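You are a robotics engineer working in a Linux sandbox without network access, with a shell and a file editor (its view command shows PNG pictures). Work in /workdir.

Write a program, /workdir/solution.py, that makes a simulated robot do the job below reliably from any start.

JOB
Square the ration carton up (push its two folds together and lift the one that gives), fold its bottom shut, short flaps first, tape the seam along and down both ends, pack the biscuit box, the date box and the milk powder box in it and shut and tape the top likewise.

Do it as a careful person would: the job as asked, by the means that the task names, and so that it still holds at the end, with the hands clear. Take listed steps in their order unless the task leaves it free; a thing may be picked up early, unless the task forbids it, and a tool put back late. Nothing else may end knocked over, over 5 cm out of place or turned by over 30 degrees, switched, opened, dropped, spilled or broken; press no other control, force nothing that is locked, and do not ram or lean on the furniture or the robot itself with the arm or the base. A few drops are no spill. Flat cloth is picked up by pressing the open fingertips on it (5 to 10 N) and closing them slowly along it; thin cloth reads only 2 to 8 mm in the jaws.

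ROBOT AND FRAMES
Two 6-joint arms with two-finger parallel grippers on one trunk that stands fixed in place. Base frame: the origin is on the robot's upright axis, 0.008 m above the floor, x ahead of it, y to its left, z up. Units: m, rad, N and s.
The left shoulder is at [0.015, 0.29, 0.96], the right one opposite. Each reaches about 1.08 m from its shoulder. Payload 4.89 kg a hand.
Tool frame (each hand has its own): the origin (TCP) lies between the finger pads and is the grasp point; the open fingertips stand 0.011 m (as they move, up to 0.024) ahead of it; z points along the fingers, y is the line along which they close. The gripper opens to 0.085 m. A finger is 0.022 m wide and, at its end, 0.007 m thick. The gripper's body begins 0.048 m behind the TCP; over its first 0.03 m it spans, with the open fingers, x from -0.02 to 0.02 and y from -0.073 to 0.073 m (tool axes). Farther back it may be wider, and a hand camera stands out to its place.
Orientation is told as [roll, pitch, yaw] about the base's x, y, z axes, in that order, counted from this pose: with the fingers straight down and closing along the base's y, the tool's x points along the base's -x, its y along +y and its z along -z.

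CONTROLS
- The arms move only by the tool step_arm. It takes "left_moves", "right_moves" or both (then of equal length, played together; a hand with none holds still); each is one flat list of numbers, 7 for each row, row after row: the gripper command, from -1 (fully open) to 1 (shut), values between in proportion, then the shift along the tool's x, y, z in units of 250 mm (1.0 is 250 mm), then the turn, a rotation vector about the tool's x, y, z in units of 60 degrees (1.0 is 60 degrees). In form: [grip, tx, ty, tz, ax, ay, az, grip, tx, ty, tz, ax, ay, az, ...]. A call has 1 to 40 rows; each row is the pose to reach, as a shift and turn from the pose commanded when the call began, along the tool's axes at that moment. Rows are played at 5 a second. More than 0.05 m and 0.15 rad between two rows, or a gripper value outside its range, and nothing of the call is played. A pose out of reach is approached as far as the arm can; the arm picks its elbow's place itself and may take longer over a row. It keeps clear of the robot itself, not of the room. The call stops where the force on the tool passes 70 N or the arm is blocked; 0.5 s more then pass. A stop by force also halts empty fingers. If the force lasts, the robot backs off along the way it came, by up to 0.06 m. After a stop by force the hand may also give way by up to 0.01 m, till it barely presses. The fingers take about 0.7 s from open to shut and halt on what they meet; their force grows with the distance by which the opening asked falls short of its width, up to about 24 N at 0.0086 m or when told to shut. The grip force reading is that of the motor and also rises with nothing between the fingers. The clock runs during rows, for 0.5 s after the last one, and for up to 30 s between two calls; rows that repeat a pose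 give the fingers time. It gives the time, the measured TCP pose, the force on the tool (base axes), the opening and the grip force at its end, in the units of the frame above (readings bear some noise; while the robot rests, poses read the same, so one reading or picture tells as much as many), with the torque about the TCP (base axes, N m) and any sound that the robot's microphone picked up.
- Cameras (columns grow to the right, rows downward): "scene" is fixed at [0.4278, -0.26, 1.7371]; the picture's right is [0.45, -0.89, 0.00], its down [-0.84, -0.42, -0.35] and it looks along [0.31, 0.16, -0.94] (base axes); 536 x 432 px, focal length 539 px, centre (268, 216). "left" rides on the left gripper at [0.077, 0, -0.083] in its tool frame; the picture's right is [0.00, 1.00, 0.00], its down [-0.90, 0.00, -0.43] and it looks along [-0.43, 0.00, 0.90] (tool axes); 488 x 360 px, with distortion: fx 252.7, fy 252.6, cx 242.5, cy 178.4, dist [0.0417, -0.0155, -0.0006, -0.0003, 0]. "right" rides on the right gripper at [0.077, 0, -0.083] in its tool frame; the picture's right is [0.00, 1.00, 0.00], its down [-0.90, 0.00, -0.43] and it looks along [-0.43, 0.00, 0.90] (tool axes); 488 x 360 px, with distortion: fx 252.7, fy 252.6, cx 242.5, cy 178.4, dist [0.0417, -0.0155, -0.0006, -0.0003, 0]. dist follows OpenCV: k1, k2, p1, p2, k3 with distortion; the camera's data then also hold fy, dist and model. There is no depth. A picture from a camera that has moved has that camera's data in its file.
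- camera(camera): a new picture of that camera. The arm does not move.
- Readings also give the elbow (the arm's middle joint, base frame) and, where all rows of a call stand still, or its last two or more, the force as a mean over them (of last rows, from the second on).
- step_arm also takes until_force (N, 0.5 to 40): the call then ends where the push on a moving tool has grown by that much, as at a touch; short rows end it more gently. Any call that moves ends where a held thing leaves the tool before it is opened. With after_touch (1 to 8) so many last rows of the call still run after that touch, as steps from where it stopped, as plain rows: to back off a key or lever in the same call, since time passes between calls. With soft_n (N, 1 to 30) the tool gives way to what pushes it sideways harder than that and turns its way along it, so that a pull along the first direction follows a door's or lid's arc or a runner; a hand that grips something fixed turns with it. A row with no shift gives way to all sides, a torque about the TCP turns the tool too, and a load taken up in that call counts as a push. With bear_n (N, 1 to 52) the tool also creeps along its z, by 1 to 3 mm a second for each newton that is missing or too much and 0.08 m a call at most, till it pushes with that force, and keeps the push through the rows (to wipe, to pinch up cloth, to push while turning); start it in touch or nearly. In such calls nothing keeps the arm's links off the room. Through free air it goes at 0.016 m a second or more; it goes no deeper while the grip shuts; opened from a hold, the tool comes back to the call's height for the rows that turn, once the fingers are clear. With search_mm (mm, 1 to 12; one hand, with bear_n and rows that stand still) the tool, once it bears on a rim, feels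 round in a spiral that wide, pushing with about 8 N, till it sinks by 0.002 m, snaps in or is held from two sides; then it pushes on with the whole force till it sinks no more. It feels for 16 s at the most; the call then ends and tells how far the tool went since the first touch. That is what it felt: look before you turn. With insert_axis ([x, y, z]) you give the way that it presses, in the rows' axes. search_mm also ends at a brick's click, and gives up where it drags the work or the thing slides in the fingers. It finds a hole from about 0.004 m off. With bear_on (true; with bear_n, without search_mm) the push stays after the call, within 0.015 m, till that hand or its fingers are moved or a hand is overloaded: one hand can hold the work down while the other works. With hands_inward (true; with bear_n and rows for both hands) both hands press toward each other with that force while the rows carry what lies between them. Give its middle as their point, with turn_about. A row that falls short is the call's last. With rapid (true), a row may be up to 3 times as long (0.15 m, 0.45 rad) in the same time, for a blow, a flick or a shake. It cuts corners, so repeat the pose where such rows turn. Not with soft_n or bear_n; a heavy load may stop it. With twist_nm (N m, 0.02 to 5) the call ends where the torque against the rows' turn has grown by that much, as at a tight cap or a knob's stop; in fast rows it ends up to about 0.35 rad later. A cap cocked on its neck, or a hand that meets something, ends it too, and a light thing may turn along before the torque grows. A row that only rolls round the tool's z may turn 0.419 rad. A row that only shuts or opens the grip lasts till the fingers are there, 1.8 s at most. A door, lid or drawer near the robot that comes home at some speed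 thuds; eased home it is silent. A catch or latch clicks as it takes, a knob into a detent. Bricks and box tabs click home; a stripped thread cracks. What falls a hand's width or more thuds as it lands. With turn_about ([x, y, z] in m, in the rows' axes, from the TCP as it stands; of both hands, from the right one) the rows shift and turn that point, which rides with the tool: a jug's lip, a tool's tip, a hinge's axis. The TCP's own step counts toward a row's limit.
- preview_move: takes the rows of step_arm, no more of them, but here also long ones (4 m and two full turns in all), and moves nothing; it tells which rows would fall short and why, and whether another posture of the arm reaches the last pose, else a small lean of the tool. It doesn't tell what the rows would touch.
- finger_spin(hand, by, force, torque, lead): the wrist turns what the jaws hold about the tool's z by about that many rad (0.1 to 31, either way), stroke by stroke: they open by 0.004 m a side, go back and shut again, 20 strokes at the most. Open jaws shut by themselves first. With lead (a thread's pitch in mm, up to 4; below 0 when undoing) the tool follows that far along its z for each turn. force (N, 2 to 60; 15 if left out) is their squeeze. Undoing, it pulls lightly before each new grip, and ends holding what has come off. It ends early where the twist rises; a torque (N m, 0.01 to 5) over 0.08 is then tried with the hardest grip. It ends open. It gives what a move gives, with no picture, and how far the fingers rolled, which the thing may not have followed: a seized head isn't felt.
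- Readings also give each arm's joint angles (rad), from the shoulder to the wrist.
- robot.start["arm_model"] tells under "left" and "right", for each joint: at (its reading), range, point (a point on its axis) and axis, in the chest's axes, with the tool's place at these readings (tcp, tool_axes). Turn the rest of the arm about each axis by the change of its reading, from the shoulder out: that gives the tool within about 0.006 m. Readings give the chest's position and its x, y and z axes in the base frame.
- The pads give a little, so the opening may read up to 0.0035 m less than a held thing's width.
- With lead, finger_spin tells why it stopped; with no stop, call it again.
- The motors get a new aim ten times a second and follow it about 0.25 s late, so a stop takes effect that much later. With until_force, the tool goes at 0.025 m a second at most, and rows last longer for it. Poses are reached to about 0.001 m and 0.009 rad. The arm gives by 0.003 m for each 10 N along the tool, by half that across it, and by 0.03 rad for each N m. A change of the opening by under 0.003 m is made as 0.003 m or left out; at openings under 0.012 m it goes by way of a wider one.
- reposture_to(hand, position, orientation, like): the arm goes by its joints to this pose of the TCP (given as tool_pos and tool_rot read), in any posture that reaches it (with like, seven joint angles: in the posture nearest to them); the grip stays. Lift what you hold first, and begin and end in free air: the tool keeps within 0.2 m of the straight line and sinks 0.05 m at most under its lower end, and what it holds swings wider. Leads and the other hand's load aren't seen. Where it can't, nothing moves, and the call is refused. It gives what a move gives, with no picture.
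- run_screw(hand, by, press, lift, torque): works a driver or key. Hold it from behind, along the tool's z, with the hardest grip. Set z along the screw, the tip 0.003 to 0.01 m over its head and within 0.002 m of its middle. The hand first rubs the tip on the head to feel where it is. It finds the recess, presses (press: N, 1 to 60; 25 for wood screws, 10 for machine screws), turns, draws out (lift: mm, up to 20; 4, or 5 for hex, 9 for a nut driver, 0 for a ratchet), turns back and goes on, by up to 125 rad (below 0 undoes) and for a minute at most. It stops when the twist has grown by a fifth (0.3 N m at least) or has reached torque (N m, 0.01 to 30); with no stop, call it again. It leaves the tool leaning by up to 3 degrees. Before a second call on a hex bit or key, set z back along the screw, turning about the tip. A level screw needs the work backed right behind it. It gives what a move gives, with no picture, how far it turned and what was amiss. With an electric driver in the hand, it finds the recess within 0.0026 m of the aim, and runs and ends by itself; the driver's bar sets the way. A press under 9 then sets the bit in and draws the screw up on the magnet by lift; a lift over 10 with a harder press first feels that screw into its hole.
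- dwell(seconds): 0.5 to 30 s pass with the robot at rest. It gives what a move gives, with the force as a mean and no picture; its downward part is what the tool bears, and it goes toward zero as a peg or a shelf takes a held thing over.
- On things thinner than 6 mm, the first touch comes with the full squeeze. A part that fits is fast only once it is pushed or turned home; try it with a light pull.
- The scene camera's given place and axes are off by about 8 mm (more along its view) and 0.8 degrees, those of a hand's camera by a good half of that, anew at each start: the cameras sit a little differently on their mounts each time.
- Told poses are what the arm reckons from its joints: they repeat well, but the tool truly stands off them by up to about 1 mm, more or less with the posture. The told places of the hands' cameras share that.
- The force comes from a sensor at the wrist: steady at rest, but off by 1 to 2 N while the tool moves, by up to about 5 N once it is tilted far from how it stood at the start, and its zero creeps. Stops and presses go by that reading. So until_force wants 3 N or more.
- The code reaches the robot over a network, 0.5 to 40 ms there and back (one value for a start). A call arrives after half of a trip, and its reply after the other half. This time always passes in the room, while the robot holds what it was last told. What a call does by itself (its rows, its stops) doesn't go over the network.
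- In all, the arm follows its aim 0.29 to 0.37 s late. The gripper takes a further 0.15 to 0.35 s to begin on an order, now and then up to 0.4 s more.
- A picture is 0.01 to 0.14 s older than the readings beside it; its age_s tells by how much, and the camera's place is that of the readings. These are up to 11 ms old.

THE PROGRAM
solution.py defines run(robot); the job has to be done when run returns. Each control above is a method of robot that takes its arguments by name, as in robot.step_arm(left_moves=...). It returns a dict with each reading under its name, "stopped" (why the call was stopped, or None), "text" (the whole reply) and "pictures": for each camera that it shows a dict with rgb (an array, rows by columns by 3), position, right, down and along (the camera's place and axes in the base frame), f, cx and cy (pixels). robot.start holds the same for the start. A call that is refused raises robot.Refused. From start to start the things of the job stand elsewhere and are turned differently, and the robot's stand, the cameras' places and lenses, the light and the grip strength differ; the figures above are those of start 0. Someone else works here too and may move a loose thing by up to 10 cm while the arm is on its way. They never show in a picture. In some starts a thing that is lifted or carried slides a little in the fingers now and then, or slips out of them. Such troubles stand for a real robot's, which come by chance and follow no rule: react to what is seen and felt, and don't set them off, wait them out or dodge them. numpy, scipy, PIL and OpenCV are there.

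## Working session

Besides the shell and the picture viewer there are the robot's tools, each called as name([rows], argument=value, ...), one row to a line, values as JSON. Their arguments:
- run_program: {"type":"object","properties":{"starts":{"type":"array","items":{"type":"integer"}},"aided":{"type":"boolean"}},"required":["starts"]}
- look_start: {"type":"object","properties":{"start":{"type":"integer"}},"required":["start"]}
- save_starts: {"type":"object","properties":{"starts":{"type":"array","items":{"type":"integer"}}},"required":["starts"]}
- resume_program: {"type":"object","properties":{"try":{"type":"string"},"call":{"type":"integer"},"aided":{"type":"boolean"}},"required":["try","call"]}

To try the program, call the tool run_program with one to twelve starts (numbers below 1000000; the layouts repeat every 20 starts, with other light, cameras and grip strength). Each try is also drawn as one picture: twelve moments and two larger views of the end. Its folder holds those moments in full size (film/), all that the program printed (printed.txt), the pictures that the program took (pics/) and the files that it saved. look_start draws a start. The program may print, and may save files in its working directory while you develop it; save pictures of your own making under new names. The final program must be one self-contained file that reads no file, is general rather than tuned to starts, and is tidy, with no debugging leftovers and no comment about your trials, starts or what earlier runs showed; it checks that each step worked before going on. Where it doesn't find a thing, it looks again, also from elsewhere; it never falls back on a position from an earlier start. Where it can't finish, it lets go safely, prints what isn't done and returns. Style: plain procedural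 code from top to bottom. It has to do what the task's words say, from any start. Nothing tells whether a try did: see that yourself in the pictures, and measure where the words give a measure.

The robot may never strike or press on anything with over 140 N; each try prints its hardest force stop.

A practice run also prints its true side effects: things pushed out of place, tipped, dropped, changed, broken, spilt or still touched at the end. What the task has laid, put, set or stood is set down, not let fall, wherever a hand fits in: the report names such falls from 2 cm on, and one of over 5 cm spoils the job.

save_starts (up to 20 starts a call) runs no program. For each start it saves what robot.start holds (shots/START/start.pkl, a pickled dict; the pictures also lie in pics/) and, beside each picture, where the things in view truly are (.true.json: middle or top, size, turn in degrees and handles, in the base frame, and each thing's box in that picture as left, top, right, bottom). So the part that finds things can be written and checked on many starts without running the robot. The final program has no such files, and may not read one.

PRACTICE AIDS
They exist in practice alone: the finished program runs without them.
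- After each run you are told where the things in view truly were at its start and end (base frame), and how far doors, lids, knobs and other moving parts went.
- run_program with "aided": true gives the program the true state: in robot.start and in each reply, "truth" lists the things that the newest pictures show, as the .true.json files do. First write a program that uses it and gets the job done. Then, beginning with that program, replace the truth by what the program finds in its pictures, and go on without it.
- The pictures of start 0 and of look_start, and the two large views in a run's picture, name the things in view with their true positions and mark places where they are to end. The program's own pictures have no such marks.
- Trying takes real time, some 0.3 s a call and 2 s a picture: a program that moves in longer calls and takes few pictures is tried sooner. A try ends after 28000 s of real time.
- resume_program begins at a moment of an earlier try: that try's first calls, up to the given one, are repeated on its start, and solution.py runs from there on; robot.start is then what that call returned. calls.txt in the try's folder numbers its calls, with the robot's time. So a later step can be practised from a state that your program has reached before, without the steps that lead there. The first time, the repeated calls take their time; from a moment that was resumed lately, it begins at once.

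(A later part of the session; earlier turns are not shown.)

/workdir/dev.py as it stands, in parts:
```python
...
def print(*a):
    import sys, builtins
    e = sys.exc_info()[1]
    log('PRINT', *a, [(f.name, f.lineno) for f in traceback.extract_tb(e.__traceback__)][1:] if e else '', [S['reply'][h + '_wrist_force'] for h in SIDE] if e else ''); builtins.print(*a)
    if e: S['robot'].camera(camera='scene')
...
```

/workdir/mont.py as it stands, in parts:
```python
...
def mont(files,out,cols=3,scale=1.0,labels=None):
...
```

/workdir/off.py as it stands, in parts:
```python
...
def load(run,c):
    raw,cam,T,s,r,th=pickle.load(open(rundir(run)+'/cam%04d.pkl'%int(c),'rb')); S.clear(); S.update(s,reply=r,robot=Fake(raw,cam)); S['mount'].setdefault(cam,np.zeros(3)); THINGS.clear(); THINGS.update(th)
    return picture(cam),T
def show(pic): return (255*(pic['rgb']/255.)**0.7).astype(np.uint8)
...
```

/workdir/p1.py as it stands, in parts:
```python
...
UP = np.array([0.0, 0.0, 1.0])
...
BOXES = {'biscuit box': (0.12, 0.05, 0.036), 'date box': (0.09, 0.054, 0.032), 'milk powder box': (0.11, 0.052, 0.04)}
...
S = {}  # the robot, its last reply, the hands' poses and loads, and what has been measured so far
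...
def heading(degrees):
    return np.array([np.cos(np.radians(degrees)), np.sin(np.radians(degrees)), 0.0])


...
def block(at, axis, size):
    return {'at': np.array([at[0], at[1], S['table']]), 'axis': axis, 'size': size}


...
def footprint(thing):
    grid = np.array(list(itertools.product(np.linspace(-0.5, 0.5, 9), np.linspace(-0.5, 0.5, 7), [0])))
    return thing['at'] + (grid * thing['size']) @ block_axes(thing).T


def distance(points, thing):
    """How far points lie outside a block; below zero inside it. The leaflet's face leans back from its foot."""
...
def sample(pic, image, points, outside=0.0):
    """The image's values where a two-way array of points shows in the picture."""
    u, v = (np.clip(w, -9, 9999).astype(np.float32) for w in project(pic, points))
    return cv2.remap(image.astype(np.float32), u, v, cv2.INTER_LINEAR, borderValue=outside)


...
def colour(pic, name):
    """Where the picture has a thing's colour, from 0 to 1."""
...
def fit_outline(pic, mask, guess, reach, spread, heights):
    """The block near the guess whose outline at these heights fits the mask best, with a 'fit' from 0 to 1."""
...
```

run_program(starts=[93,99,100,101,102,103,104,105,106,107,108,109])

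```text
start 93: the program ran to its end; ended at 1768 s after 801 calls; force stops 0; side effects: none; picture: runs/083_start93/film.png
truly, at the start (base frame, m): ration carton middle [0.42, -0.162, 0.749], turned -102.0 degrees; biscuit box middle [0.428, 0.172, 0.765], turned -135.0 degrees; ration carton inside top [0.376, -0.152, 0.835], turned -102.0 degrees; date box middle [0.458, 0.03, 0.763], turned 146.0 degrees; milk powder box middle [0.609, 0.2, 0.767], turned 28.0 degrees; leaflet middle [0.72, -0.188, 0.88], turned -85.0 degrees; ration carton back top flap middle [0.476, -0.348, 0.758], turned to 0.0 degrees (shut 90.0, open 0.0); ration carton left top flap middle [0.515, -0.146, 0.756], turned to 0.0 degrees (shut 90.0, open 0.0); ration carton left wall middle [0.427, -0.127, 0.756], turned to 2.0 degrees (shut 90.0, open 0.0); ration carton front top flap middle [0.512, -0.182, 0.749], turned to 0.0 degrees (shut 90.0, open 0.0); ration carton back wall middle [0.384, -0.328, 0.758], turned to 178.0 degrees (shut 90.0, open 0.0); ration carton left bottom flap middle [0.34, -0.109, 0.756], turned to 0.0 degrees (shut 90.0, open 0.0); red tape gun middle [0.41, -0.661, 0.776], turned 21.0 degrees; ration carton front bottom flap middle [0.328, -0.142, 0.749], turned to 0.0 degrees (shut 90.0, open 0.0)
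truly, at the end (base frame, m): ration carton middle [0.391, -0.08, 0.799], turned 140.0 degrees; biscuit box middle [0.852, 0.061, 0.765], turned -107.0 degrees; ration carton inside top [0.447, -0.014, 0.755], turned 140.0 degrees; date box middle [0.778, 0.269, 0.763], turned 146.0 degrees; milk powder box middle [0.733, 0.145, 0.767], turned 33.0 degrees; red tape gun middle [0.409, -0.661, 0.776], turned 23.0 degrees
truly, parts that move: ration carton back top flap turns from 90 (shut) to 0 (open) degrees: 0 at the start, 0 to 2.9 on the way, 1.1 at the end; ration carton left top flap turns from 90 (shut) to 0 (open) degrees: 0 at the start, 0 to 0.4 on the way, 0.1 at the end; ration carton left wall turns from 90 (shut) to 0 (open) degrees: 2 at the start, 2 to 127.2 on the way, 89.8 at the end; ration carton front top flap turns from 90 (shut) to 0 (open) degrees: 0 at the start, -1.5 to 1 on the way, -0.4 at the end; ration carton back wall turns from 90 (shut) to 0 (open) degrees: 178 at the start, 48 to 178 on the way, 90.2 at the end; ration carton left bottom flap turns from 90 (shut) to 0 (open) degrees: 0 at the start, -0.2 to 92.4 on the way, 89.8 at the end; ration carton front bottom flap turns from 90 (shut) to 0 (open) degrees: 0 at the start, -0.1 to 90.3 on the way, 90.1 at the end; ration carton back bottom flap turns from 90 (shut) to 0 (open) degrees: 0 at the start, 0 to 90.3 on the way, 90.1 at the end
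Trying again, since the milk powder box slipped out of the fingers
Trying again, since the fingers missed the biscuit box
Trying again, since the biscuit box is nowhere to be seen
Trying again, since the biscuit box is nowhere to be seen
Trying again, since the biscuit box is nowhere to be seen
Trying again, since the biscuit box is nowhere to be seen
Trying again, since the biscuit box is nowhere to be seen
Trying again, since the biscuit box is nowhere to be seen
Trying again, since the biscuit box is nowhere to be seen
Trying again, since the biscuit box is nowhere to be seen
Trying again, since the biscuit box is nowhere to be seen
Trying again, since the biscuit box is nowhere to be seen
Stopped, since the biscuit box is nowhere to be seen. Not done: packing the biscuit box, packing the date box, packing the milk powder box, shutting and taping the top, putting the tape gun back.

start 99: the program ran to its end; ended at 1752 s after 766 calls; force stops 0; side effects: none; picture: runs/083_start99/film.png
truly, at the start (base frame, m): ration carton middle [0.485, -0.18, 0.742], turned -104.0 degrees; biscuit box middle [0.372, 0.06, 0.758], turned -104.0 degrees; ration carton inside top [0.442, -0.169, 0.829], turned -104.0 degrees; date box middle [0.528, 0.031, 0.756], turned -130.0 degrees; milk powder box middle [0.654, 0.195, 0.76], turned -179.0 degrees; ration carton back top flap middle [0.534, -0.368, 0.752], turned to 0.0 degrees (shut 90.0, open 0.0); leaflet middle [0.826, -0.333, 0.873], turned -105.0 degrees; ration carton back wall middle [0.443, -0.345, 0.752], turned to 178.0 degrees (shut 90.0, open 0.0); ration carton front top flap middle [0.576, -0.203, 0.742], turned to 0.0 degrees (shut 90.0, open 0.0); red tape gun middle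 [0.494, -0.686, 0.769], turned 26.0 degrees; ration carton left top flap middle [0.581, -0.168, 0.749], turned to 0.0 degrees (shut 90.0, open 0.0); ration carton back bottom flap middle [0.352, -0.322, 0.752], turned to 0.0 degrees (shut 90.0, open 0.0); ration carton left wall middle [0.493, -0.146, 0.749], turned to 2.0 degrees (shut 90.0, open 0.0); ration carton left bottom flap middle [0.406, -0.124, 0.749], turned to 0.0 degrees (shut 90.0, open 0.0); ration carton front bottom flap middle [0.394, -0.157, 0.742], turned to 0.0 degrees (shut 90.0, open 0.0)
truly, at the end (base frame, m): ration carton middle [0.502, -0.066, 0.793], turned 163.0 degrees; biscuit box middle [0.6, -0.015, 0.766], turned -103.0 degrees; ration carton inside top [0.528, 0.017, 0.748], turned 163.0 degrees; date box middle [0.449, 0.033, 0.764], turned 65.0 degrees; milk powder box middle [0.525, 0.008, 0.764], turned 73.0 degrees
truly, parts that move: ration carton back top flap turns from 90 (shut) to 0 (open) degrees: 0 at the start, 0 to 90.3 on the way, 90.2 at the end; ration carton back wall turns from 90 (shut) to 0 (open) degrees: 178 at the start, 47.2 to 178 on the way, 89.6 at the end; ration carton front top flap turns from 90 (shut) to 0 (open) degrees: 0 at the start, -1.9 to 90.3 on the way, 90.1 at the end; ration carton left top flap turns from 90 (shut) to 0 (open) degrees: 0 at the start, 0 to 92.5 on the way, 90 at the end; ration carton back bottom flap turns from 90 (shut) to 0 (open) degrees: 0 at the start, 0 to 90.3 on the way, 90 at the end; ration carton left wall turns from 90 (shut) to 0 (open) degrees: 2 at the start, 2 to 132.8 on the way, 90.4 at the end; ration carton left bottom flap turns from 90 (shut) to 0 (open) degrees: 0 at the start, -0.1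 to 93.2 on the way, 89.7 at the end; ration carton front bottom flap turns from 90 (shut) to 0 (open) degrees: 0 at the start, 0 to 90.3 on the way, 90 at the end
Trying again, since the date box seems to have been moved
Trying again, since the biscuit box slipped out of the fingers
Trying again, since the tape gun slipped out of the fingers
The carton is packed and taped.

start 100: the program ran to its end; ended at 1675 s after 745 calls; force stops 0; side effects: none; picture: runs/083_start100/film.png
truly, at the start (base frame, m): ration carton middle [0.697, -0.189, 0.737], turned -49.0 degrees; biscuit box middle [0.494, 0.052, 0.753], turned -106.0 degrees; ration carton inside top [0.663, -0.219, 0.824], turned -49.0 degrees; date box middle [0.733, 0.071, 0.751], turned -52.0 degrees; milk powder box middle [0.613, 0.162, 0.755], turned -49.0 degrees; ration carton back bottom flap middle [0.738, -0.379, 0.747], turned to 0.0 degrees (shut 90.0, open 0.0); ration carton front bottom flap middle [0.626, -0.251, 0.737], turned to 0.0 degrees (shut 90.0, open 0.0); ration carton left bottom flap middle [0.606, -0.222, 0.744], turned to 0.0 degrees (shut 90.0, open 0.0); ration carton back wall middle [0.808, -0.317, 0.747], turned to 178.0 degrees (shut 90.0, open 0.0); ration carton left wall middle [0.673, -0.163, 0.744], turned to 2.0 degrees (shut 90.0, open 0.0); ration carton back top flap middle [0.879, -0.256, 0.747], turned to 0.0 degrees (shut 90.0, open 0.0); ration carton front top flap middle [0.767, -0.128, 0.737], turned to 0.0 degrees (shut 90.0, open 0.0); ration carton left top flap middle [0.741, -0.104, 0.744], turned to 0.0 degrees (shut 90.0, open 0.0)
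truly, at the end (base frame, m): ration carton middle [0.497, -0.063, 0.788], turned 162.0 degrees; biscuit box middle [0.596, -0.009, 0.76], turned -100.0 degrees; ration carton inside top [0.524, 0.019, 0.743], turned 162.0 degrees; date box middle [0.446, 0.04, 0.759], turned -118.0 degrees; milk powder box middle [0.519, 0.011, 0.759], turned -108.0 degrees
truly, parts that move: ration carton back bottom flap turns from 90 (shut) to 0 (open) degrees: 0 at the start, 0 to 90.3 on the way, 90 at the end; ration carton front bottom flap turns from 90 (shut) to 0 (open) degrees: 0 at the start, 0 to 90.3 on the way, 90 at the end; ration carton left bottom flap turns from 90 (shut) to 0 (open) degrees: 0 at the start, -0.2 to 91.7 on the way, 89.7 at the end; ration carton back wall turns from 90 (shut) to 0 (open) degrees: 178 at the start, 49.8 to 178 on the way, 88.6 at the end; ration carton left wall turns from 90 (shut) to 0 (open) degrees: 2 at the start, 2 to 130.2 on the way, 91.4 at the end; ration carton back top flap turns from 90 (shut) to 0 (open) degrees: 0 at the start, 0 to 90.3 on the way, 90.2 at the end; ration carton front top flap turns from 90 (shut) to 0 (open) degrees: 0 at the start, -0.9 to 90.3 on the way, 90.1 at the end; ration carton left top flap turns from 90 (shut) to 0 (open) degrees: 0 at the start, 0 to 92.5 on the way, 90 at the end
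The carton is packed and taped.

start 101: the program ran to its end; ended at 1858 s after 823 calls; force stops 0; side effects: none; picture: runs/083_start101/film.png
truly, at the start (base frame, m): ration carton middle [0.427, -0.284, 0.742], turned -101.0 degrees; biscuit box middle [0.395, 0.052, 0.758], turned -140.0 degrees; ration carton inside top [0.383, -0.276, 0.828], turned -101.0 degrees; date box middle [0.401, -0.076, 0.756], turned -157.0 degrees; milk powder box middle [0.624, -0.037, 0.76], turned 108.0 degrees; ration carton back top flap middle [0.487, -0.469, 0.752], turned to 0.0 degrees (shut 90.0, open 0.0); ration carton back wall middle [0.395, -0.451, 0.752], turned to 178.0 degrees (shut 90.0, open 0.0); red tape gun middle [0.372, -0.723, 0.769], turned -1.0 degrees; ration carton back bottom flap middle [0.303, -0.433, 0.752], turned to 0.0 degrees (shut 90.0, open 0.0); ration carton front top flap middle [0.519, -0.302, 0.742], turned to 0.0 degrees (shut 90.0, open 0.0); ration carton left top flap middle [0.522, -0.267, 0.749], turned to 0.0 degrees (shut 90.0, open 0.0); ration carton left wall middle [0.434, -0.25, 0.749], turned to 2.0 degrees (shut 90.0, open 0.0); leaflet middle [0.797, -0.443, 0.873], turned -101.0 degrees; ration carton left bottom flap middle [0.345, -0.233, 0.749], turned to 0.0 degrees (shut 90.0, open 0.0); ration carton front bottom flap middle [0.335, -0.267, 0.742], turned to 0.0 degrees (shut 90.0, open 0.0)
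truly, at the end (base frame, m): ration carton middle [0.507, -0.062, 0.792], turned 161.0 degrees; biscuit box middle [0.606, -0.014, 0.765], turned 76.0 degrees; ration carton inside top [0.536, 0.02, 0.748], turned 161.0 degrees; date box middle [0.457, 0.041, 0.763], turned 60.0 degrees; milk powder box middle [0.53, 0.012, 0.763], turned 72.0 degrees
truly, parts that move: ration carton back top flap turns from 90 (shut) to 0 (open) degrees: 0 at the start, 0 to 90.3 on the way, 90.2 at the end; ration carton back wall turns from 90 (shut) to 0 (open) degrees: 178 at the start, 46.1 to 178 on the way, 91.4 at the end; ration carton back bottom flap turns from 90 (shut) to 0 (open) degrees: 0 at the start, 0 to 90.3 on the way, 90 at the end; ration carton front top flap turns from 90 (shut) to 0 (open) degrees: 0 at the start, -2.6 to 90.3 on the way, 90.1 at the end; ration carton left top flap turns from 90 (shut) to 0 (open) degrees: 0 at the start, 0 to 91.9 on the way, 90 at the end; ration carton left wall turns from 90 (shut) to 0 (open) degrees: 2 at the start, 2 to 133.9 on the way, 88.6 at the end; ration carton left bottom flap turns from 90 (shut) to 0 (open) degrees: 0 at the start, -0.1 to 93.1 on the way, 89.7 at the end; ration carton front bottom flap turns from 90 (shut) to 0 (open) degrees: 0 at the start, 0 to 90.3 on the way, 90 at the end
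Trying again, since the tape gun slipped out of the fingers
Trying again, since the date box slipped out of the fingers
Trying again, since the tape gun slipped out of the fingers
The carton is packed and taped.

start 102: the program ran to its end; ended at 1824 s after 759 calls; force stops 0; side effects: none; picture: runs/083_start102/film.png
truly, at the start (base frame, m): ration carton middle [0.658, -0.136, 0.746], turned -69.0 degrees; biscuit box middle [0.456, 0.019, 0.762], turned 163.0 degrees; ration carton inside top [0.617, -0.153, 0.833], turned -69.0 degrees; date box middle [0.533, 0.101, 0.76], turned -44.0 degrees; milk powder box middle [0.654, 0.161, 0.764], turned 170.0 degrees; ration carton back bottom flap middle [0.632, -0.329, 0.756], turned to 0.0 degrees (shut 90.0, open 0.0); ration carton back wall middle [0.72, -0.295, 0.756], turned to 178.0 degrees (shut 90.0, open 0.0); ration carton back top flap middle [0.807, -0.261, 0.756], turned to 0.0 degrees (shut 90.0, open 0.0); leaflet middle [0.984, 0.044, 0.877], turned -62.0 degrees; ration carton left top flap middle [0.729, -0.071, 0.753], turned to 0.0 degrees (shut 90.0, open 0.0); ration carton front bottom flap middle [0.571, -0.171, 0.746], turned to 0.0 degrees (shut 90.0, open 0.0); red tape gun middle [0.924, -0.401, 0.773], turned 30.0 degrees; ration carton left bottom flap middle [0.562, -0.136, 0.753], turned to 0.0 degrees (shut 90.0, open 0.0); ration carton left wall middle [0.645, -0.104, 0.753], turned to 2.0 degrees (shut 90.0, open 0.0); ration carton front top flap middle [0.745, -0.102, 0.746], turned to 0.0 degrees (shut 90.0, open 0.0)
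truly, at the end (base frame, m): ration carton middle [0.516, -0.045, 0.797], turned 162.0 degrees; biscuit box middle [0.616, 0.005, 0.769], turned 80.0 degrees; ration carton inside top [0.543, 0.037, 0.752], turned 162.0 degrees; date box middle [0.467, 0.057, 0.767], turned -115.0 degrees; milk powder box middle [0.539, 0.028, 0.768], turned 71.0 degrees
truly, parts that move: ration carton back bottom flap turns from 90 (shut) to 0 (open) degrees: 0 at the start, 0 to 90.3 on the way, 90 at the end; ration carton back wall turns from 90 (shut) to 0 (open) degrees: 178 at the start, 47.4 to 178 on the way, 90.1 at the end; ration carton back top flap turns from 90 (shut) to 0 (open) degrees: 0 at the start, 0 to 90.3 on the way, 90.2 at the end; ration carton left top flap turns from 90 (shut) to 0 (open) degrees: 0 at the start, 0 to 91.7 on the way, 90 at the end; ration carton front bottom flap turns from 90 (shut) to 0 (open) degrees: 0 at the start, 0 to 90.3 on the way, 90 at the end; ration carton left bottom flap turns from 90 (shut) to 0 (open) degrees: 0 at the start, -0.1 to 92.8 on the way, 89.7 at the end; ration carton left wall turns from 90 (shut) to 0 (open) degrees: 2 at the start, 2 to 132.6 on the way, 89.9 at the end; ration carton front top flap turns from 90 (shut) to 0 (open) degrees: 0 at the start, -1.7 to 90.3 on the way, 90.2 at the end
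The carton is packed and taped.

start 103: the program ran to its end; ended at 1815 s after 770 calls; force stops 0; side effects: none; picture: runs/083_start103/film.png
truly, at the start (base frame, m): ration carton middle [0.533, -0.178, 0.734], turned -82.0 degrees; biscuit box middle [0.33, 0.141, 0.75], turned 74.0 degrees; ration carton inside top [0.488, -0.184, 0.821], turned -82.0 degrees; date box middle [0.465, 0.098, 0.748], turned 60.0 degrees; milk powder box middle [0.633, 0.176, 0.752], turned -163.0 degrees; ration carton back wall middle [0.558, -0.346, 0.744], turned to 178.0 degrees (shut 90.0, open 0.0); ration carton back top flap middle [0.65, -0.332, 0.744], turned to 0.0 degrees (shut 90.0, open 0.0); red tape gun middle [0.635, -0.539, 0.761], turned 13.0 degrees; ration carton back bottom flap middle [0.465, -0.36, 0.744], turned to 0.0 degrees (shut 90.0, open 0.0); ration carton front top flap middle [0.625, -0.164, 0.734], turned to 0.0 degrees (shut 90.0, open 0.0); ration carton left wall middle [0.527, -0.143, 0.741], turned to 2.0 degrees (shut 90.0, open 0.0); ration carton left top flap middle [0.616, -0.13, 0.741], turned to 0.0 degrees (shut 90.0, open 0.0); ration carton front bottom flap middle [0.44, -0.192, 0.734], turned to 0.0 degrees (shut 90.0, open 0.0); leaflet middle [0.853, -0.134, 0.865], turned -77.0 degrees; ration carton left bottom flap middle [0.438, -0.156, 0.741], turned to 0.0 degrees (shut 90.0, open 0.0)
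truly, at the end (base frame, m): ration carton middle [0.488, -0.041, 0.785], turned 151.0 degrees; biscuit box middle [0.596, -0.011, 0.757], turned 68.0 degrees; ration carton inside top [0.53, 0.035, 0.74], turned 151.0 degrees; date box middle [0.461, 0.071, 0.755], turned -132.0 degrees; milk powder box middle [0.526, 0.026, 0.756], turned 59.0 degrees
truly, parts that move: ration carton back wall turns from 90 (shut) to 0 (open) degrees: 178 at the start, 45 to 178 on the way, 88 at the end; ration carton back top flap turns from 90 (shut) to 0 (open) degrees: 0 at the start, -0.5 to 90.3 on the way, 90.2 at the end; ration carton back bottom flap turns from 90 (shut) to 0 (open) degrees: 0 at the start, 0 to 90.3 on the way, 90 at the end; ration carton front top flap turns from 90 (shut) to 0 (open) degrees: 0 at the start, -0.4 to 90.3 on the way, 90.2 at the end; ration carton left wall turns from 90 (shut) to 0 (open) degrees: 2 at the start, 2 to 135 on the way, 92 at the end; ration carton left top flap turns from 90 (shut) to 0 (open) degrees: 0 at the start, -0.1 to 91.9 on the way, 90 at the end; ration carton front bottom flap turns from 90 (shut) to 0 (open) degrees: 0 at the start, 0 to 90.3 on the way, 90 at the end; ration carton left bottom flap turns from 90 (shut) to 0 (open) degrees: 0 at the start, -0.2 to 92 on the way, 89.7 at the end
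Trying again, since the tape gun slipped out of the fingers
The carton is packed and taped.

start 104: the program ran to its end; ended at 1772 s after 753 calls; force stops 0; side effects: none; picture: runs/083_start104/film.png
truly, at the start (base frame, m): biscuit box middle [0.472, 0.186, 0.751], turned 33.0 degrees; ration carton inside top [0.299, -0.043, 0.821], turned -84.0 degrees; date box middle [0.519, 0.054, 0.749], turned -174.0 degrees; milk powder box middle [0.625, 0.173, 0.753], turned -28.0 degrees; leaflet middle [0.779, -0.187, 0.865], turned -86.0 degrees; ration carton back top flap middle [0.454, -0.199, 0.744], turned to 0.0 degrees (shut 90.0, open 0.0); ration carton back wall middle [0.36, -0.208, 0.744], turned to 178.0 degrees (shut 90.0, open 0.0); ration carton front top flap middle [0.437, -0.03, 0.734], turned to 0.0 degrees (shut 90.0, open 0.0); ration carton left top flap middle [0.43, 0.005, 0.741], turned to 0.0 degrees (shut 90.0, open 0.0); red tape gun middle [0.472, -0.533, 0.762], turned 16.0 degrees; ration carton back bottom flap middle [0.267, -0.217, 0.744], turned to 0.0 degrees (shut 90.0, open 0.0); ration carton left wall middle [0.34, -0.004, 0.741], turned to 2.0 degrees (shut 90.0, open 0.0)
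truly, at the end (base frame, m): ration carton middle [0.443, -0.069, 0.785], turned 146.0 degrees; biscuit box middle [0.554, -0.049, 0.758], turned -118.0 degrees; ration carton inside top [0.492, 0.002, 0.74], turned 146.0 degrees; date box middle [0.421, 0.036, 0.756], turned 54.0 degrees; milk powder box middle [0.487, -0.006, 0.756], turned -124.0 degrees; red tape gun middle [0.473, -0.563, 0.762], turned 17.0 degrees
truly, parts that move: ration carton back top flap turns from 90 (shut) to 0 (open) degrees: 0 at the start, 0 to 90.3 on the way, 90.2 at the end; ration carton back wall turns from 90 (shut) to 0 (open) degrees: 178 at the start, 48.1 to 178 on the way, 90.2 at the end; ration carton front top flap turns from 90 (shut) to 0 (open) degrees: 0 at the start, -2.2 to 90.3 on the way, 90.2 at the end; ration carton left top flap turns from 90 (shut) to 0 (open) degrees: 0 at the start, 0 to 93.4 on the way, 90 at the end; ration carton back bottom flap turns from 90 (shut) to 0 (open) degrees: 0 at the start, 0 to 90.3 on the way, 90 at the end; ration carton left wall turns from 90 (shut) to 0 (open) degrees: 2 at the start, 2 to 131.9 on the way, 89.8 at the end; ration carton front bottom flap turns from 90 (shut) to 0 (open) degrees: 0 at the start, -0.5 to 90.3 on the way, 90 at the end; ration carton left bottom flap turns from 90 (shut) to 0 (open) degrees: 0 at the start, 0 to 93.3 on the way, 89.7 at the end
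Trying again, since the milk powder box seems to have been moved
The carton is packed and taped.

start 105: the program ran to its end; ended at 1655 s after 722 calls; force stops 0; side effects: none; picture: runs/083_start105/film.png
truly, at the start (base frame, m): biscuit box middle [0.435, 0.238, 0.764], turned -172.0 degrees; ration carton inside top [0.435, -0.119, 0.834], turned -88.0 degrees; date box middle [0.376, 0.088, 0.762], turned 76.0 degrees; milk powder box middle [0.591, 0.187, 0.766], turned 45.0 degrees; ration carton back top flap middle [0.581, -0.283, 0.758], turned to 0.0 degrees (shut 90.0, open 0.0); red tape gun middle [0.548, -0.479, 0.775], turned 16.0 degrees; ration carton back wall middle [0.487, -0.287, 0.758], turned to 178.0 degrees (shut 90.0, open 0.0); leaflet middle [0.812, -0.056, 0.879], turned -85.0 degrees; ration carton front top flap middle [0.573, -0.113, 0.748], turned to 0.0 degrees (shut 90.0, open 0.0); ration carton left top flap middle [0.568, -0.079, 0.755], turned to 0.0 degrees (shut 90.0, open 0.0); ration carton back bottom flap middle [0.393, -0.291, 0.758], turned to 0.0 degrees (shut 90.0, open 0.0); ration carton left wall middle [0.478, -0.082, 0.755], turned to 2.0 degrees (shut 90.0, open 0.0)
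truly, at the end (base frame, m): ration carton middle [0.487, -0.101, 0.798], turned 166.0 degrees; biscuit box middle [0.583, -0.042, 0.771], turned 83.0 degrees; ration carton inside top [0.508, -0.016, 0.754], turned 166.0 degrees; date box middle [0.43, -0.005, 0.769], turned 69.0 degrees; milk powder box middle [0.506, -0.025, 0.769], turned -103.0 degrees
truly, parts that move: ration carton back top flap turns from 90 (shut) to 0 (open) degrees: 0 at the start, 0 to 90.3 on the way, 90.2 at the end; ration carton back wall turns from 90 (shut) to 0 (open) degrees: 178 at the start, 47.2 to 178 on the way, 89.8 at the end; ration carton front top flap turns from 90 (shut) to 0 (open) degrees: 0 at the start, -1.5 to 90.3 on the way, 90.1 at the end; ration carton left top flap turns from 90 (shut) to 0 (open) degrees: 0 at the start, 0 to 92.4 on the way, 90 at the end; ration carton back bottom flap turns from 90 (shut) to 0 (open) degrees: 0 at the start, 0 to 90.3 on the way, 90 at the end; ration carton left wall turns from 90 (shut) to 0 (open) degrees: 2 at the start, 2 to 132.8 on the way, 90.2 at the end; ration carton left bottom flap turns from 90 (shut) to 0 (open) degrees: 0 at the start, -0.2 to 93.2 on the way, 89.7 at the end; ration carton front bottom flap turns from 90 (shut) to 0 (open) degrees: 0 at the start, 0 to 90.3 on the way, 90 at the end
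The carton is packed and taped.

start 106: the program ran to its end; ended at 1817 s after 784 calls; force stops 0; side effects: none; picture: runs/083_start106/film.png
truly, at the start (base frame, m): ration carton middle [0.678, -0.129, 0.74], turned -39.0 degrees; biscuit box middle [0.425, 0.061, 0.756], turned -43.0 degrees; ration carton inside top [0.65, -0.164, 0.827], turned -39.0 degrees; date box middle [0.554, 0.058, 0.754], turned -105.0 degrees; milk powder box middle [0.636, 0.209, 0.758], turned -16.0 degrees; ration carton front bottom flap middle [0.619, -0.202, 0.74], turned to 0.0 degrees (shut 90.0, open 0.0); ration carton left bottom flap middle [0.594, -0.177, 0.747], turned to 0.0 degrees (shut 90.0, open 0.0); ration carton back bottom flap middle [0.751, -0.309, 0.75], turned to 0.0 degrees (shut 90.0, open 0.0); ration carton left wall middle [0.651, -0.107, 0.747], turned to 2.0 degrees (shut 90.0, open 0.0); ration carton back wall middle [0.81, -0.236, 0.75], turned to 178.0 degrees (shut 90.0, open 0.0); ration carton left top flap middle [0.708, -0.037, 0.747], turned to 0.0 degrees (shut 90.0, open 0.0); ration carton front top flap middle [0.738, -0.056, 0.74], turned to 0.0 degrees (shut 90.0, open 0.0); ration carton back top flap middle [0.869, -0.163, 0.75], turned to 0.0 degrees (shut 90.0, open 0.0); red tape gun middle [0.902, -0.424, 0.767], turned 54.0 degrees
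truly, at the end (base frame, m): ration carton middle [0.547, -0.047, 0.791], turned 169.0 degrees; biscuit box middle [0.64, 0.015, 0.763], turned -93.0 degrees; ration carton inside top [0.564, 0.038, 0.746], turned 169.0 degrees; date box middle [0.486, 0.047, 0.761], turned 71.0 degrees; milk powder box middle [0.564, 0.029, 0.762], turned -101.0 degrees
truly, parts that move: ration carton front bottom flap turns from 90 (shut) to 0 (open) degrees: 0 at the start, 0 to 90.3 on the way, 90 at the end; ration carton left bottom flap turns from 90 (shut) to 0 (open) degrees: 0 at the start, 0 to 92.7 on the way, 89.7 at the end; ration carton back bottom flap turns from 90 (shut) to 0 (open) degrees: 0 at the start, 0 to 90.3 on the way, 90 at the end; ration carton left wall turns from 90 (shut) to 0 (open) degrees: 2 at the start, 2 to 133.6 on the way, 90.6 at the end; ration carton back wall turns from 90 (shut) to 0 (open) degrees: 178 at the start, 46.4 to 178 on the way, 89.4 at the end; ration carton left top flap turns from 90 (shut) to 0 (open) degrees: 0 at the start, 0 to 92.3 on the way, 90 at the end; ration carton front top flap turns from 90 (shut) to 0 (open) degrees: 0 at the start, -1 to 90.3 on the way, 90.2 at the end; ration carton back top flap turns from 90 (shut) to 0 (open) degrees: 0 at the start, 0 to 90.3 on the way, 90.2 at the end
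The carton is packed and taped.

start 107: the program ran to its end; ended at 1765 s after 761 calls; force stops 0; side effects: none; picture: runs/083_start107/film.png
truly, at the start (base frame, m): biscuit box middle [0.526, 0.202, 0.767], turned -42.0 degrees; ration carton inside top [0.427, -0.074, 0.838], turned -83.0 degrees; date box middle [0.803, 0.128, 0.765], turned -159.0 degrees; milk powder box middle [0.684, 0.091, 0.769], turned -87.0 degrees; ration carton back top flap middle [0.585, -0.226, 0.761], turned to 0.0 degrees (shut 90.0, open 0.0); leaflet middle [0.814, -0.226, 0.882], turned -112.0 degrees; ration carton back wall middle [0.492, -0.237, 0.761], turned to 178.0 degrees (shut 90.0, open 0.0); ration carton back bottom flap middle [0.399, -0.249, 0.761], turned to 0.0 degrees (shut 90.0, open 0.0); ration carton front top flap middle [0.564, -0.057, 0.751], turned to 0.0 degrees (shut 90.0, open 0.0); red tape gun middle [0.487, -0.475, 0.778], turned -8.0 degrees; ration carton left top flap middle [0.556, -0.023, 0.758], turned to 0.0 degrees (shut 90.0, open 0.0); ration carton left wall middle [0.466, -0.034, 0.758], turned to 2.0 degrees (shut 90.0, open 0.0); ration carton front bottom flap middle [0.378, -0.081, 0.751], turned to 0.0 degrees (shut 90.0, open 0.0); ration carton left bottom flap middle [0.377, -0.045, 0.758], turned to 0.0 degrees (shut 90.0, open 0.0)
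truly, at the end (base frame, m): ration carton middle [0.5, -0.064, 0.802], turned 160.0 degrees; biscuit box middle [0.6, -0.015, 0.774], turned -102.0 degrees; ration carton inside top [0.53, 0.018, 0.757], turned 160.0 degrees; date box middle [0.451, 0.037, 0.772], turned 65.0 degrees; milk powder box middle [0.525, 0.01, 0.773], turned -111.0 degrees; red tape gun middle [0.486, -0.474, 0.778], turned -8.0 degrees
truly, parts that move: ration carton back top flap turns from 90 (shut) to 0 (open) degrees: 0 at the start, 0 to 90.3 on the way, 90.3 at the end; ration carton back wall turns from 90 (shut) to 0 (open) degrees: 178 at the start, 46.3 to 178 on the way, 90.7 at the end; ration carton back bottom flap turns from 90 (shut) to 0 (open) degrees: 0 at the start, 0 to 90.3 on the way, 90 at the end; ration carton front top flap turns from 90 (shut) to 0 (open) degrees: 0 at the start, -1.1 to 90.3 on the way, 90.1 at the end; ration carton left top flap turns from 90 (shut) to 0 (open) degrees: 0 at the start, 0 to 92.6 on the way, 90 at the end; ration carton left wall turns from 90 (shut) to 0 (open) degrees: 2 at the start, 2 to 133.7 on the way, 89.3 at the end; ration carton front bottom flap turns from 90 (shut) to 0 (open) degrees: 0 at the start, 0 to 90.3 on the way, 90 at the end; ration carton left bottom flap turns from 90 (shut) to 0 (open) degrees: 0 at the start, -0.5 to 92.8 on the way, 89.7 at the end
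The carton is packed and taped.

start 108: the program ran to its end; ended at 1870 s after 810 calls; force stops 0; side effects: none; picture: runs/083_start108/film.png
truly, at the start (base frame, m): ration carton middle [0.582, -0.187, 0.746], turned -78.0 degrees; biscuit box middle [0.5, 0.028, 0.762], turned -14.0 degrees; ration carton inside top [0.539, -0.196, 0.833], turned -78.0 degrees; date box middle [0.443, 0.165, 0.76], turned -122.0 degrees; milk powder box middle [0.61, 0.197, 0.764], turned -108.0 degrees; ration carton right wall middle [0.623, -0.388, 0.749], turned to 2.0 degrees (shut 90.0, open 0.0); ration carton back wall middle [0.616, -0.353, 0.756], turned to 178.0 degrees (shut 90.0, open 0.0); ration carton right bottom flap middle [0.535, -0.406, 0.749], turned to -0.0 degrees (shut 90.0, open 0.0); ration carton right top flap middle [0.711, -0.37, 0.749], turned to -0.0 degrees (shut 90.0, open 0.0); ration carton back bottom flap middle [0.524, -0.372, 0.756], turned to 0.0 degrees (shut 90.0, open 0.0); ration carton back top flap middle [0.708, -0.334, 0.756], turned to 0.0 degrees (shut 90.0, open 0.0); red tape gun middle [0.722, -0.601, 0.773], turned 6.0 degrees; leaflet middle [0.865, -0.297, 0.877], turned -86.0 degrees; ration carton left top flap middle [0.663, -0.134, 0.753], turned to 0.0 degrees (shut 90.0, open 0.0); ration carton left wall middle [0.575, -0.152, 0.753], turned to 2.0 degrees (shut 90.0, open 0.0); ration carton front top flap middle [0.674, -0.168, 0.746], turned to 0.0 degrees (shut 90.0, open 0.0)
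truly, at the end (base frame, m): ration carton middle [0.495, -0.068, 0.797], turned 162.0 degrees; biscuit box middle [0.591, -0.017, 0.769], turned -105.0 degrees; ration carton inside top [0.522, 0.014, 0.752], turned 162.0 degrees; date box middle [0.441, 0.034, 0.768], turned 66.0 degrees; milk powder box middle [0.517, 0.008, 0.768], turned 72.0 degrees
truly, parts that move: ration carton right wall turns from 90 (shut) to 0 (open) degrees: 2 at the start, 2 to 132.5 on the way, 89.1 at the end; ration carton back wall turns from 90 (shut) to 0 (open) degrees: 178 at the start, 47.5 to 178 on the way, 90.9 at the end; ration carton right bottom flap turns from 90 (shut) to 0 (open) degrees: -0 at the start, -1.6 to 92.5 on the way, 89.7 at the end; ration carton right top flap turns from 90 (shut) to 0 (open) degrees: -0 at the start, -0 to 92.6 on the way, 90 at the end; ration carton back bottom flap turns from 90 (shut) to 0 (open) degrees: 0 at the start, 0 to 90.3 on the way, 90 at the end; ration carton back top flap turns from 90 (shut) to 0 (open) degrees: 0 at the start, 0 to 90.3 on the way, 90.3 at the end; ration carton left top flap turns from 90 (shut) to 0 (open) degrees: 0 at the start, 0 to 92.7 on the way, 90 at the end; ration carton left wall turns from 90 (shut) to 0 (open) degrees: 2 at the start, 2 to 132.5 on the way, 89.1 at the end
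Trying again, since the tape gun slipped out of the fingers
Trying again, since a pose was out of reach
Trying again, since the tape gun slipped out of the fingers
The carton is packed and taped.

start 109: the program ran to its end; ended at 1817 s after 784 calls; force stops 0; side effects: none; picture: runs/083_start109/film.png
truly, at the start (base frame, m): ration carton middle [0.619, -0.134, 0.745], turned -102.0 degrees; biscuit box middle [0.488, 0.112, 0.761], turned 99.0 degrees; ration carton inside top [0.575, -0.124, 0.831], turned -102.0 degrees; date box middle [0.608, 0.091, 0.759], turned 45.0 degrees; milk powder box middle [0.774, 0.101, 0.763], turned 170.0 degrees; ration carton back wall middle [0.582, -0.3, 0.754], turned to 178.0 degrees (shut 90.0, open 0.0); ration carton back top flap middle [0.674, -0.32, 0.754], turned to 0.0 degrees (shut 90.0, open 0.0); ration carton back bottom flap middle [0.491, -0.28, 0.754], turned to 0.0 degrees (shut 90.0, open 0.0); ration carton front top flap middle [0.71, -0.154, 0.745], turned to 0.0 degrees (shut 90.0, open 0.0); ration carton left wall middle [0.626, -0.1, 0.751], turned to 2.0 degrees (shut 90.0, open 0.0); ration carton left top flap middle [0.714, -0.119, 0.751], turned to 0.0 degrees (shut 90.0, open 0.0); ration carton front bottom flap middle [0.527, -0.114, 0.745], turned to 0.0 degrees (shut 90.0, open 0.0); ration carton left bottom flap middle [0.538, -0.08, 0.751], turned to 0.0 degrees (shut 90.0, open 0.0); red tape gun middle [0.806, -0.523, 0.772], turned 2.0 degrees; leaflet middle [0.976, -0.177, 0.875], turned -86.0 degrees
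truly, at the end (base frame, m): ration carton middle [0.539, -0.051, 0.795], turned 161.0 degrees; biscuit box middle [0.64, -0.002, 0.768], turned 78.0 degrees; ration carton inside top [0.568, 0.031, 0.751], turned 161.0 degrees; date box middle [0.492, 0.051, 0.766], turned -117.0 degrees; milk powder box middle [0.564, 0.021, 0.766], turned 70.0 degrees
truly, parts that move: ration carton back wall turns from 90 (shut) to 0 (open) degrees: 178 at the start, 47.4 to 178 on the way, 89.1 at the end; ration carton back top flap turns from 90 (shut) to 0 (open) degrees: 0 at the start, 0 to 90.3 on the way, 90.2 at the end; ration carton back bottom flap turns from 90 (shut) to 0 (open) degrees: 0 at the start, 0 to 90.3 on the way, 90 at the end; ration carton front top flap turns from 90 (shut) to 0 (open) degrees: 0 at the start, -0.8 to 90.3 on the way, 90.2 at the end; ration carton left wall turns from 90 (shut) to 0 (open) degrees: 2 at the start, 2 to 132.6 on the way, 90.9 at the end; ration carton left top flap turns from 90 (shut) to 0 (open) degrees: 0 at the start, -0.1 to 92.2 on the way, 90 at the end; ration carton front bottom flap turns from 90 (shut) to 0 (open) degrees: 0 at the start, 0 to 90.3 on the way, 90 at the end; ration carton left bottom flap turns from 90 (shut) to 0 (open) degrees: 0 at the start, -0.2 to 92.3 on the way, 89.7 at the end
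Trying again, since the fingers missed the milk powder box
The carton is packed and taped.
```

```bash
cd /workdir && grep -h TABLE runs/083_*/log.txt | awk 'NR%3==0' | cut -c1-120; grep -n -E "biscuit|PRINT|===|site" runs/083_start93/log.txt | sed -n '28,100p' | cut -c1-210
```

```text
  92 TABLE  -50 L0.46 R0.79 F0.14 B0.55 len 1.25 [4.8, 3.5, 2.5, 1.9, 3.7, 3.5] cam [ 0.604 -0.347  1.756]
  90 TABLE -101 L0.38 R0.67 F0.33 B0.36 len 1.05 [2.9, 3.3, 1.6, 2.8, 2.6, 5.7] cam [ 0.302 -0.246  1.777]
  88 TABLE  -56 L0.56 R0.69 F0.11 B0.55 len 1.25 [4.7, 4.0, 3.4, 2.4, 4.7, 4.8] cam [0.405 0.072 1.691]
  85 TABLE  -78 L0.53 R0.72 F0.31 B0.34 len 1.25 [3.4, 5.1, 4.2, 2.9, 3.3, 3.9] cam [ 0.182 -0.057  1.72 ]
  87 TABLE  -90 L0.57 R0.70 F0.37 B0.29 len 1.27 [2.1, 4.8, 1.4, 2.7, 4.2, 4.3] cam [0.114 0.116 1.803]
  84 TABLE  -84 L0.60 R0.67 F0.34 B0.32 len 1.27 [2.9, 5.0, 3.6, 2.5, 2.9, 3.3] cam [ 0.267 -0.132  1.757]
  85 TABLE  -59 L0.55 R0.71 F0.14 B0.54 len 1.27 [5.0, 3.7, 3.3, 2.0, 4.5, 3.0] cam [ 0.522 -0.229  1.741]
  84 TABLE -103 L0.56 R0.69 F0.29 B0.36 len 1.25 [3.1, 3.0, 3.1, 2.8, 3.1, 4.3] cam [ 0.198 -0.049  1.711]
  88 TABLE  -86 L0.54 R0.72 F0.23 B0.35 len 1.26 [4.0, 3.5, 3.4, 4.1, 3.0, 4.5] cam [ 0.139 -0.805  1.347]
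  95 TABLE  -81 L0.55 R0.72 F0.17 B0.48 len 1.26 [4.2, 3.6, 3.5, 3.5, 4.2, 5.0] cam [ 0.19  -0.138  2.023]
  89 TABLE  -95 L0.51 R0.75 F0.34 B0.26 len 1.26 [2.6, 4.1, 1.6, 1.6, 2.1, 1.9] cam [-0.188 -1.085  2.064]
  85 TABLE  -98 L0.48 R0.61 F0.30 B0.39 len 1.09 [3.6, 4.3, 0.8, 2.8, 4.5, 3.0] cam [ 0.276 -0.137  1.759]
158:  89 see biscuit box None  tilt None
159:  89 see biscuit box None  tilt None
160:  89 see biscuit box None  tilt None
161:  89 see biscuit box [0.422 0.177]  -136 h0.036 fit 0.75  tilt None
181:  89 === step 4 choose_sites t=244
184:  95 site [0.466 0.06 ] -102 off 0.312 margin 0.020
185:  95 site [ 0.445 -0.015] 140 off 0.166 margin 0.009
186:  95 === step 5 square_up t=283
188:  99 see biscuit box None  tilt None
194: 107 PRINT Trying again, since the milk powder box slipped out of the fingers [('park_box', 1189), ('pick_box', 1152), ('nudge', 321), ('move', 316), ('play', 303)] [[0.0, -0.1, -0.3], [0.2, -0.6, -1.3]]
204: 138 see biscuit box [0.427 0.171]  -136 h0.036 fit 0.83  tilt None
205: 140 see biscuit box [0.428 0.174]  45 h0.036 fit 0.84  tilt None
212: 167 see biscuit box None  tilt None
219: 190 see biscuit box None  tilt None
224: 214 see biscuit box None  tilt None
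229: 234 === step 6 tip_carton t=712
230: 236 see biscuit box None  tilt None
238: 258 === step 7 clear_zones t=779
239: 261 see biscuit box None  tilt None
242: 261 === step 8 shut_flaps t=787
253: 313 === step 9 tape_seam t=901
323: 440 === step 10 put_gun_back t=1066
326: 456 === step 11 tip_carton t=1121
327: 459 see biscuit box None  tilt None
335: 478 === step 12 tip_carton t=1185
336: 481 see biscuit box None  tilt None
344: 500 === step 13 bring_to_site t=1248
350: 517 === step 14 pack t=1285
352: 522 see biscuit box [0.851 0.155]  75 h0.036 fit 0.58  tilt None
353: 525 see biscuit box [0.847 0.15 ]  -105 h0.036 fit 0.83  tilt None
360: 533 PRINT Trying again, since the fingers missed the biscuit box [('pack', 1651), ('pick_box', 1154)] [[-0.1, -0.9, 0.8], [-0.2, 0.2, 0.1]]
363: 544 see biscuit box None  tilt None
364: 546 see biscuit box None  tilt None
365: 550 see biscuit box None  tilt None
366: 551 see biscuit box None  tilt None
367: 553 see biscuit box None  tilt None
368: 554 see biscuit box None  tilt None
369: 557 see biscuit box None  tilt None
370: 558 see biscuit box None  tilt None
371: 561 see biscuit box None  tilt None
372: 562 see biscuit box None  tilt None
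373: 562 PRINT Trying again, since the biscuit box is nowhere to be seen [('pack', 1651), ('pick_box', 1135), ('look_at', 959), ('search', 939), ('require', 250)] [[-0.1, -0.2, 0.2], [0.0, 0.3, -0.9]]
375: 570 see biscuit box None  tilt None
376: 572 see biscuit box [0.855 0.054]  -106 h0.036 fit 0.46  tilt None
377: 574 see biscuit box None  tilt None
378: 577 see biscuit box None  tilt None
379: 578 see biscuit box None  tilt None
380: 580 see biscuit box None  tilt None
381: 581 see biscuit box None  tilt None
382: 584 see biscuit box None  tilt None
383: 585 see biscuit box None  tilt None
384: 588 see biscuit box None  tilt None
385: 589 see biscuit box None  tilt None
386: 589 PRINT Trying again, since the biscuit box is nowhere to be seen [('pack', 1651), ('pick_box', 1135), ('look_at', 959), ('search', 939), ('require', 250)] [[0.4, -0.1, 0.6], [0.3, 0.5, -0.5]]
388: 598 see biscuit box None  tilt None
389: 600 see biscuit box None  tilt None
390: 603 see biscuit box None  tilt None
391: 604 see biscuit box None  tilt None
392: 606 see biscuit box None  tilt None
393: 607 see biscuit box None  tilt None
394: 609 see biscuit box None  tilt None
395: 610 see biscuit box None  tilt None
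396: 613 see biscuit box None  tilt None
397: 614 see biscuit box None  tilt None
398: 614 PRINT Trying again, since the biscuit box is nowhere to be seen [('pack', 1651), ('pick_box', 1135), ('look_at', 959), ('search', 939), ('require', 250)] [[-0.6, -0.6, 0.4], [0.3, 0.2, -0.6]]
400: 622 see biscuit box None  tilt None
401: 624 see biscuit box None  tilt None
402: 626 see biscuit box None  tilt None
403: 627 see biscuit box None  tilt None
404: 629 see biscuit box None  tilt None
405: 630 see biscuit box None  tilt None
406: 632 see biscuit box None  tilt None
407: 633 see biscuit box None  tilt None
```

```bash
cd /workdir && sed -n '350,362p' runs/083_start93/log.txt | cut -c1-200; cat vp.py; python3 vp.py 1 83.93:522 83.93:525 83.93:544 83.93:546 83.93:570 83.93:572
```

```text
 517 === step 14 pack t=1285
 520 see carton [ 0.445 -0.015]  141 h0.187 fit 0.63  
 522 see biscuit box [0.851 0.155]  75 h0.036 fit 0.58  tilt None
 525 see biscuit box [0.847 0.15 ]  -105 h0.036 fit 0.83  tilt None
 528 grip {'left': np.float64(0.047)} [(0.0472, 0.0)]
 529 grip {'left': np.float64(0.044)} [(0.0444, 0.0)]
 530 grip {'left': np.float64(0.040999999999999995)} [(0.0412, 0.0)]
 531 grip {'left': np.float64(0.03799999999999999)} [(0.0384, 0.0)]
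 532 grip {'left': np.float64(0.03499999999999999)} [(0.0352, 0.0)]
 533 grip {'left': np.float64(0.03199999999999999)} [(0.0324, 0.0)]
 533 PRINT Trying again, since the fingers missed the biscuit box [('pack', 1651), ('pick_box', 1154)] [[-0.1, -0.9, 0.8], [-0.2, 0.2, 0.1]]
 535 grip {'left': 0.044399999999999995} [(0.0444, 0.2)]
 541 see carton [ 0.445 -0.015]  141 h0.187 fit 0.64  
# vp.py scale run:call ... : raw pictures
from off import *
ims=[Image.fromarray(show(load(*c.split(':'))[0])) for c in sys.argv[2:]]
mont(ims,'v/a.png',min(len(ims),3),float(sys.argv[1]),sys.argv[2:])
```

View /workdir/v/a.png

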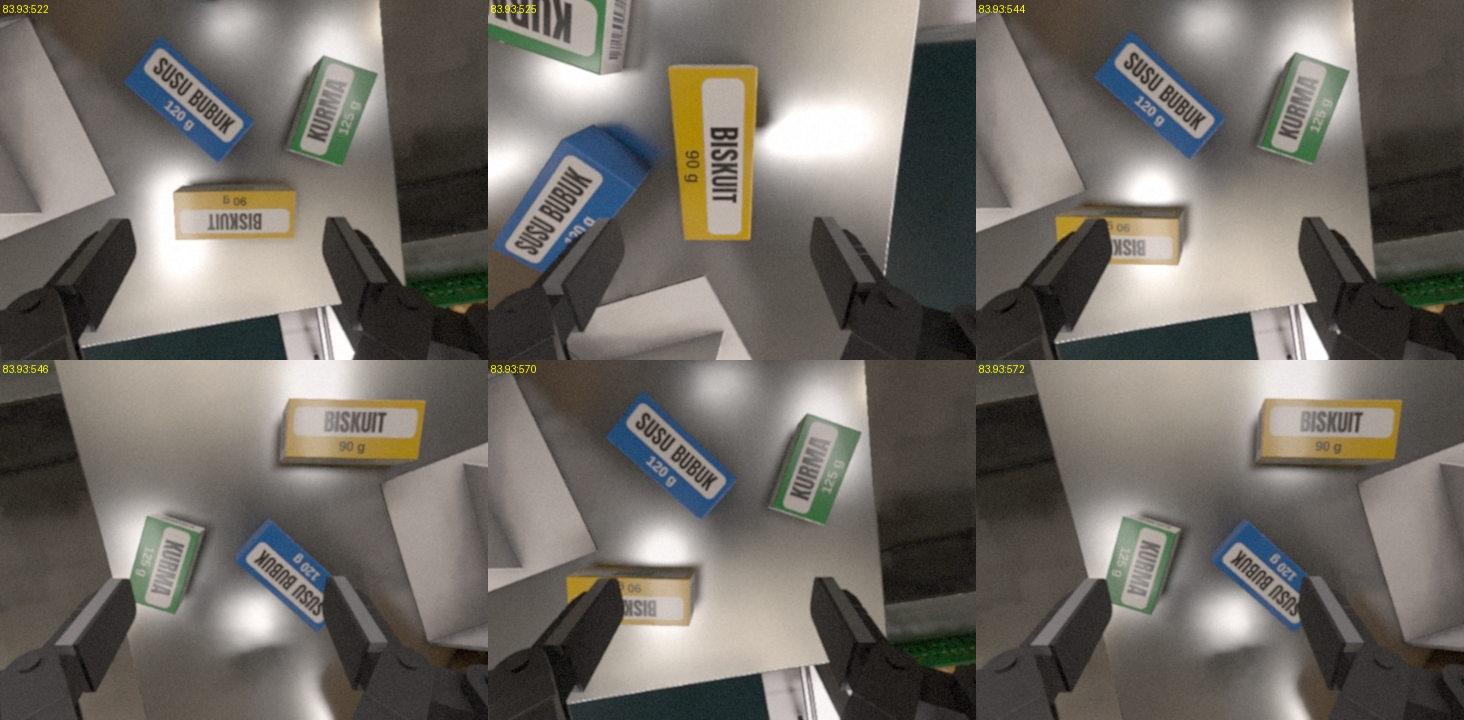

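```bash
cd /workdir && cat > t39.py <<'EOF'
from off import *
ims = []
for n in (522, 546, 572, 574, 578, 581, 585, 598, 600):
    pic, _ = load('83.93', n)
    box = block([0.852, 0.061] if n > 530 else [0.851, 0.155], heading(-107), BOXES['biscuit box'])
    pts = (footprint(dict(box, size=(0.112, 0.044, 0))) + 0.036 * UP)[None]
    t = sample(pic, pic['tint'], pts)[0]; t = t[np.argsort(-t[:, 1])][:15]
    f = fit_outline(pic, colour(pic, 'biscuit box'), box, 0.15, 90, [0, 0.036])
    print(n, pic['camera'], np.median(t, 0), 'cast', S['cast'][pic['camera']], 'fit %.2f' % f['fit'], f['at'], '%.3f' % distance(f['at'], S['table top']))
    im = show(pic); im[colour(pic, 'biscuit box') > 0, 2] = 255; ims.append(Image.fromarray(im))
mont(ims, 'v/a.png', 3, 0.8, [str(n) for n in (522, 546, 572, 574, 578, 581, 585, 598, 600)])
EOF
python3 t39.py
```

```text
522 left [0.192 0.739] cast [0.084 0.091] fit 0.58 [0.851 0.156 0.746] -0.042
546 left [0.208 0.9  ] cast [0.084 0.091] fit 0.45 [0.855 0.054 0.746] -0.028
572 left [0.198 0.933] cast [0.084 0.091] fit 0.46 [0.855 0.054 0.746] -0.028
574 left [0.15 0.5 ] cast [0.084 0.091] fit 0.16 [0.999 0.093 0.746] 0.111
578 left [-0.007 -0.022] cast [0.084 0.091] fit 0.00 [ 0.893 -0.092  0.746] 0.023
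581 left [0.139 0.416] cast [0.084 0.091] fit 0.02 [0.776 0.06  0.746] -0.108
585 left [0.165 0.562] cast [0.084 0.091] fit 0.16 [0.824 0.075 0.746] -0.061
598 left [0.139 0.446] cast [0.084 0.091] fit 0.29 [0.86  0.063 0.746] -0.024
600 left [0.151 0.503] cast [0.084 0.091] fit 0.18 [0.87  0.058 0.746] -0.014
```

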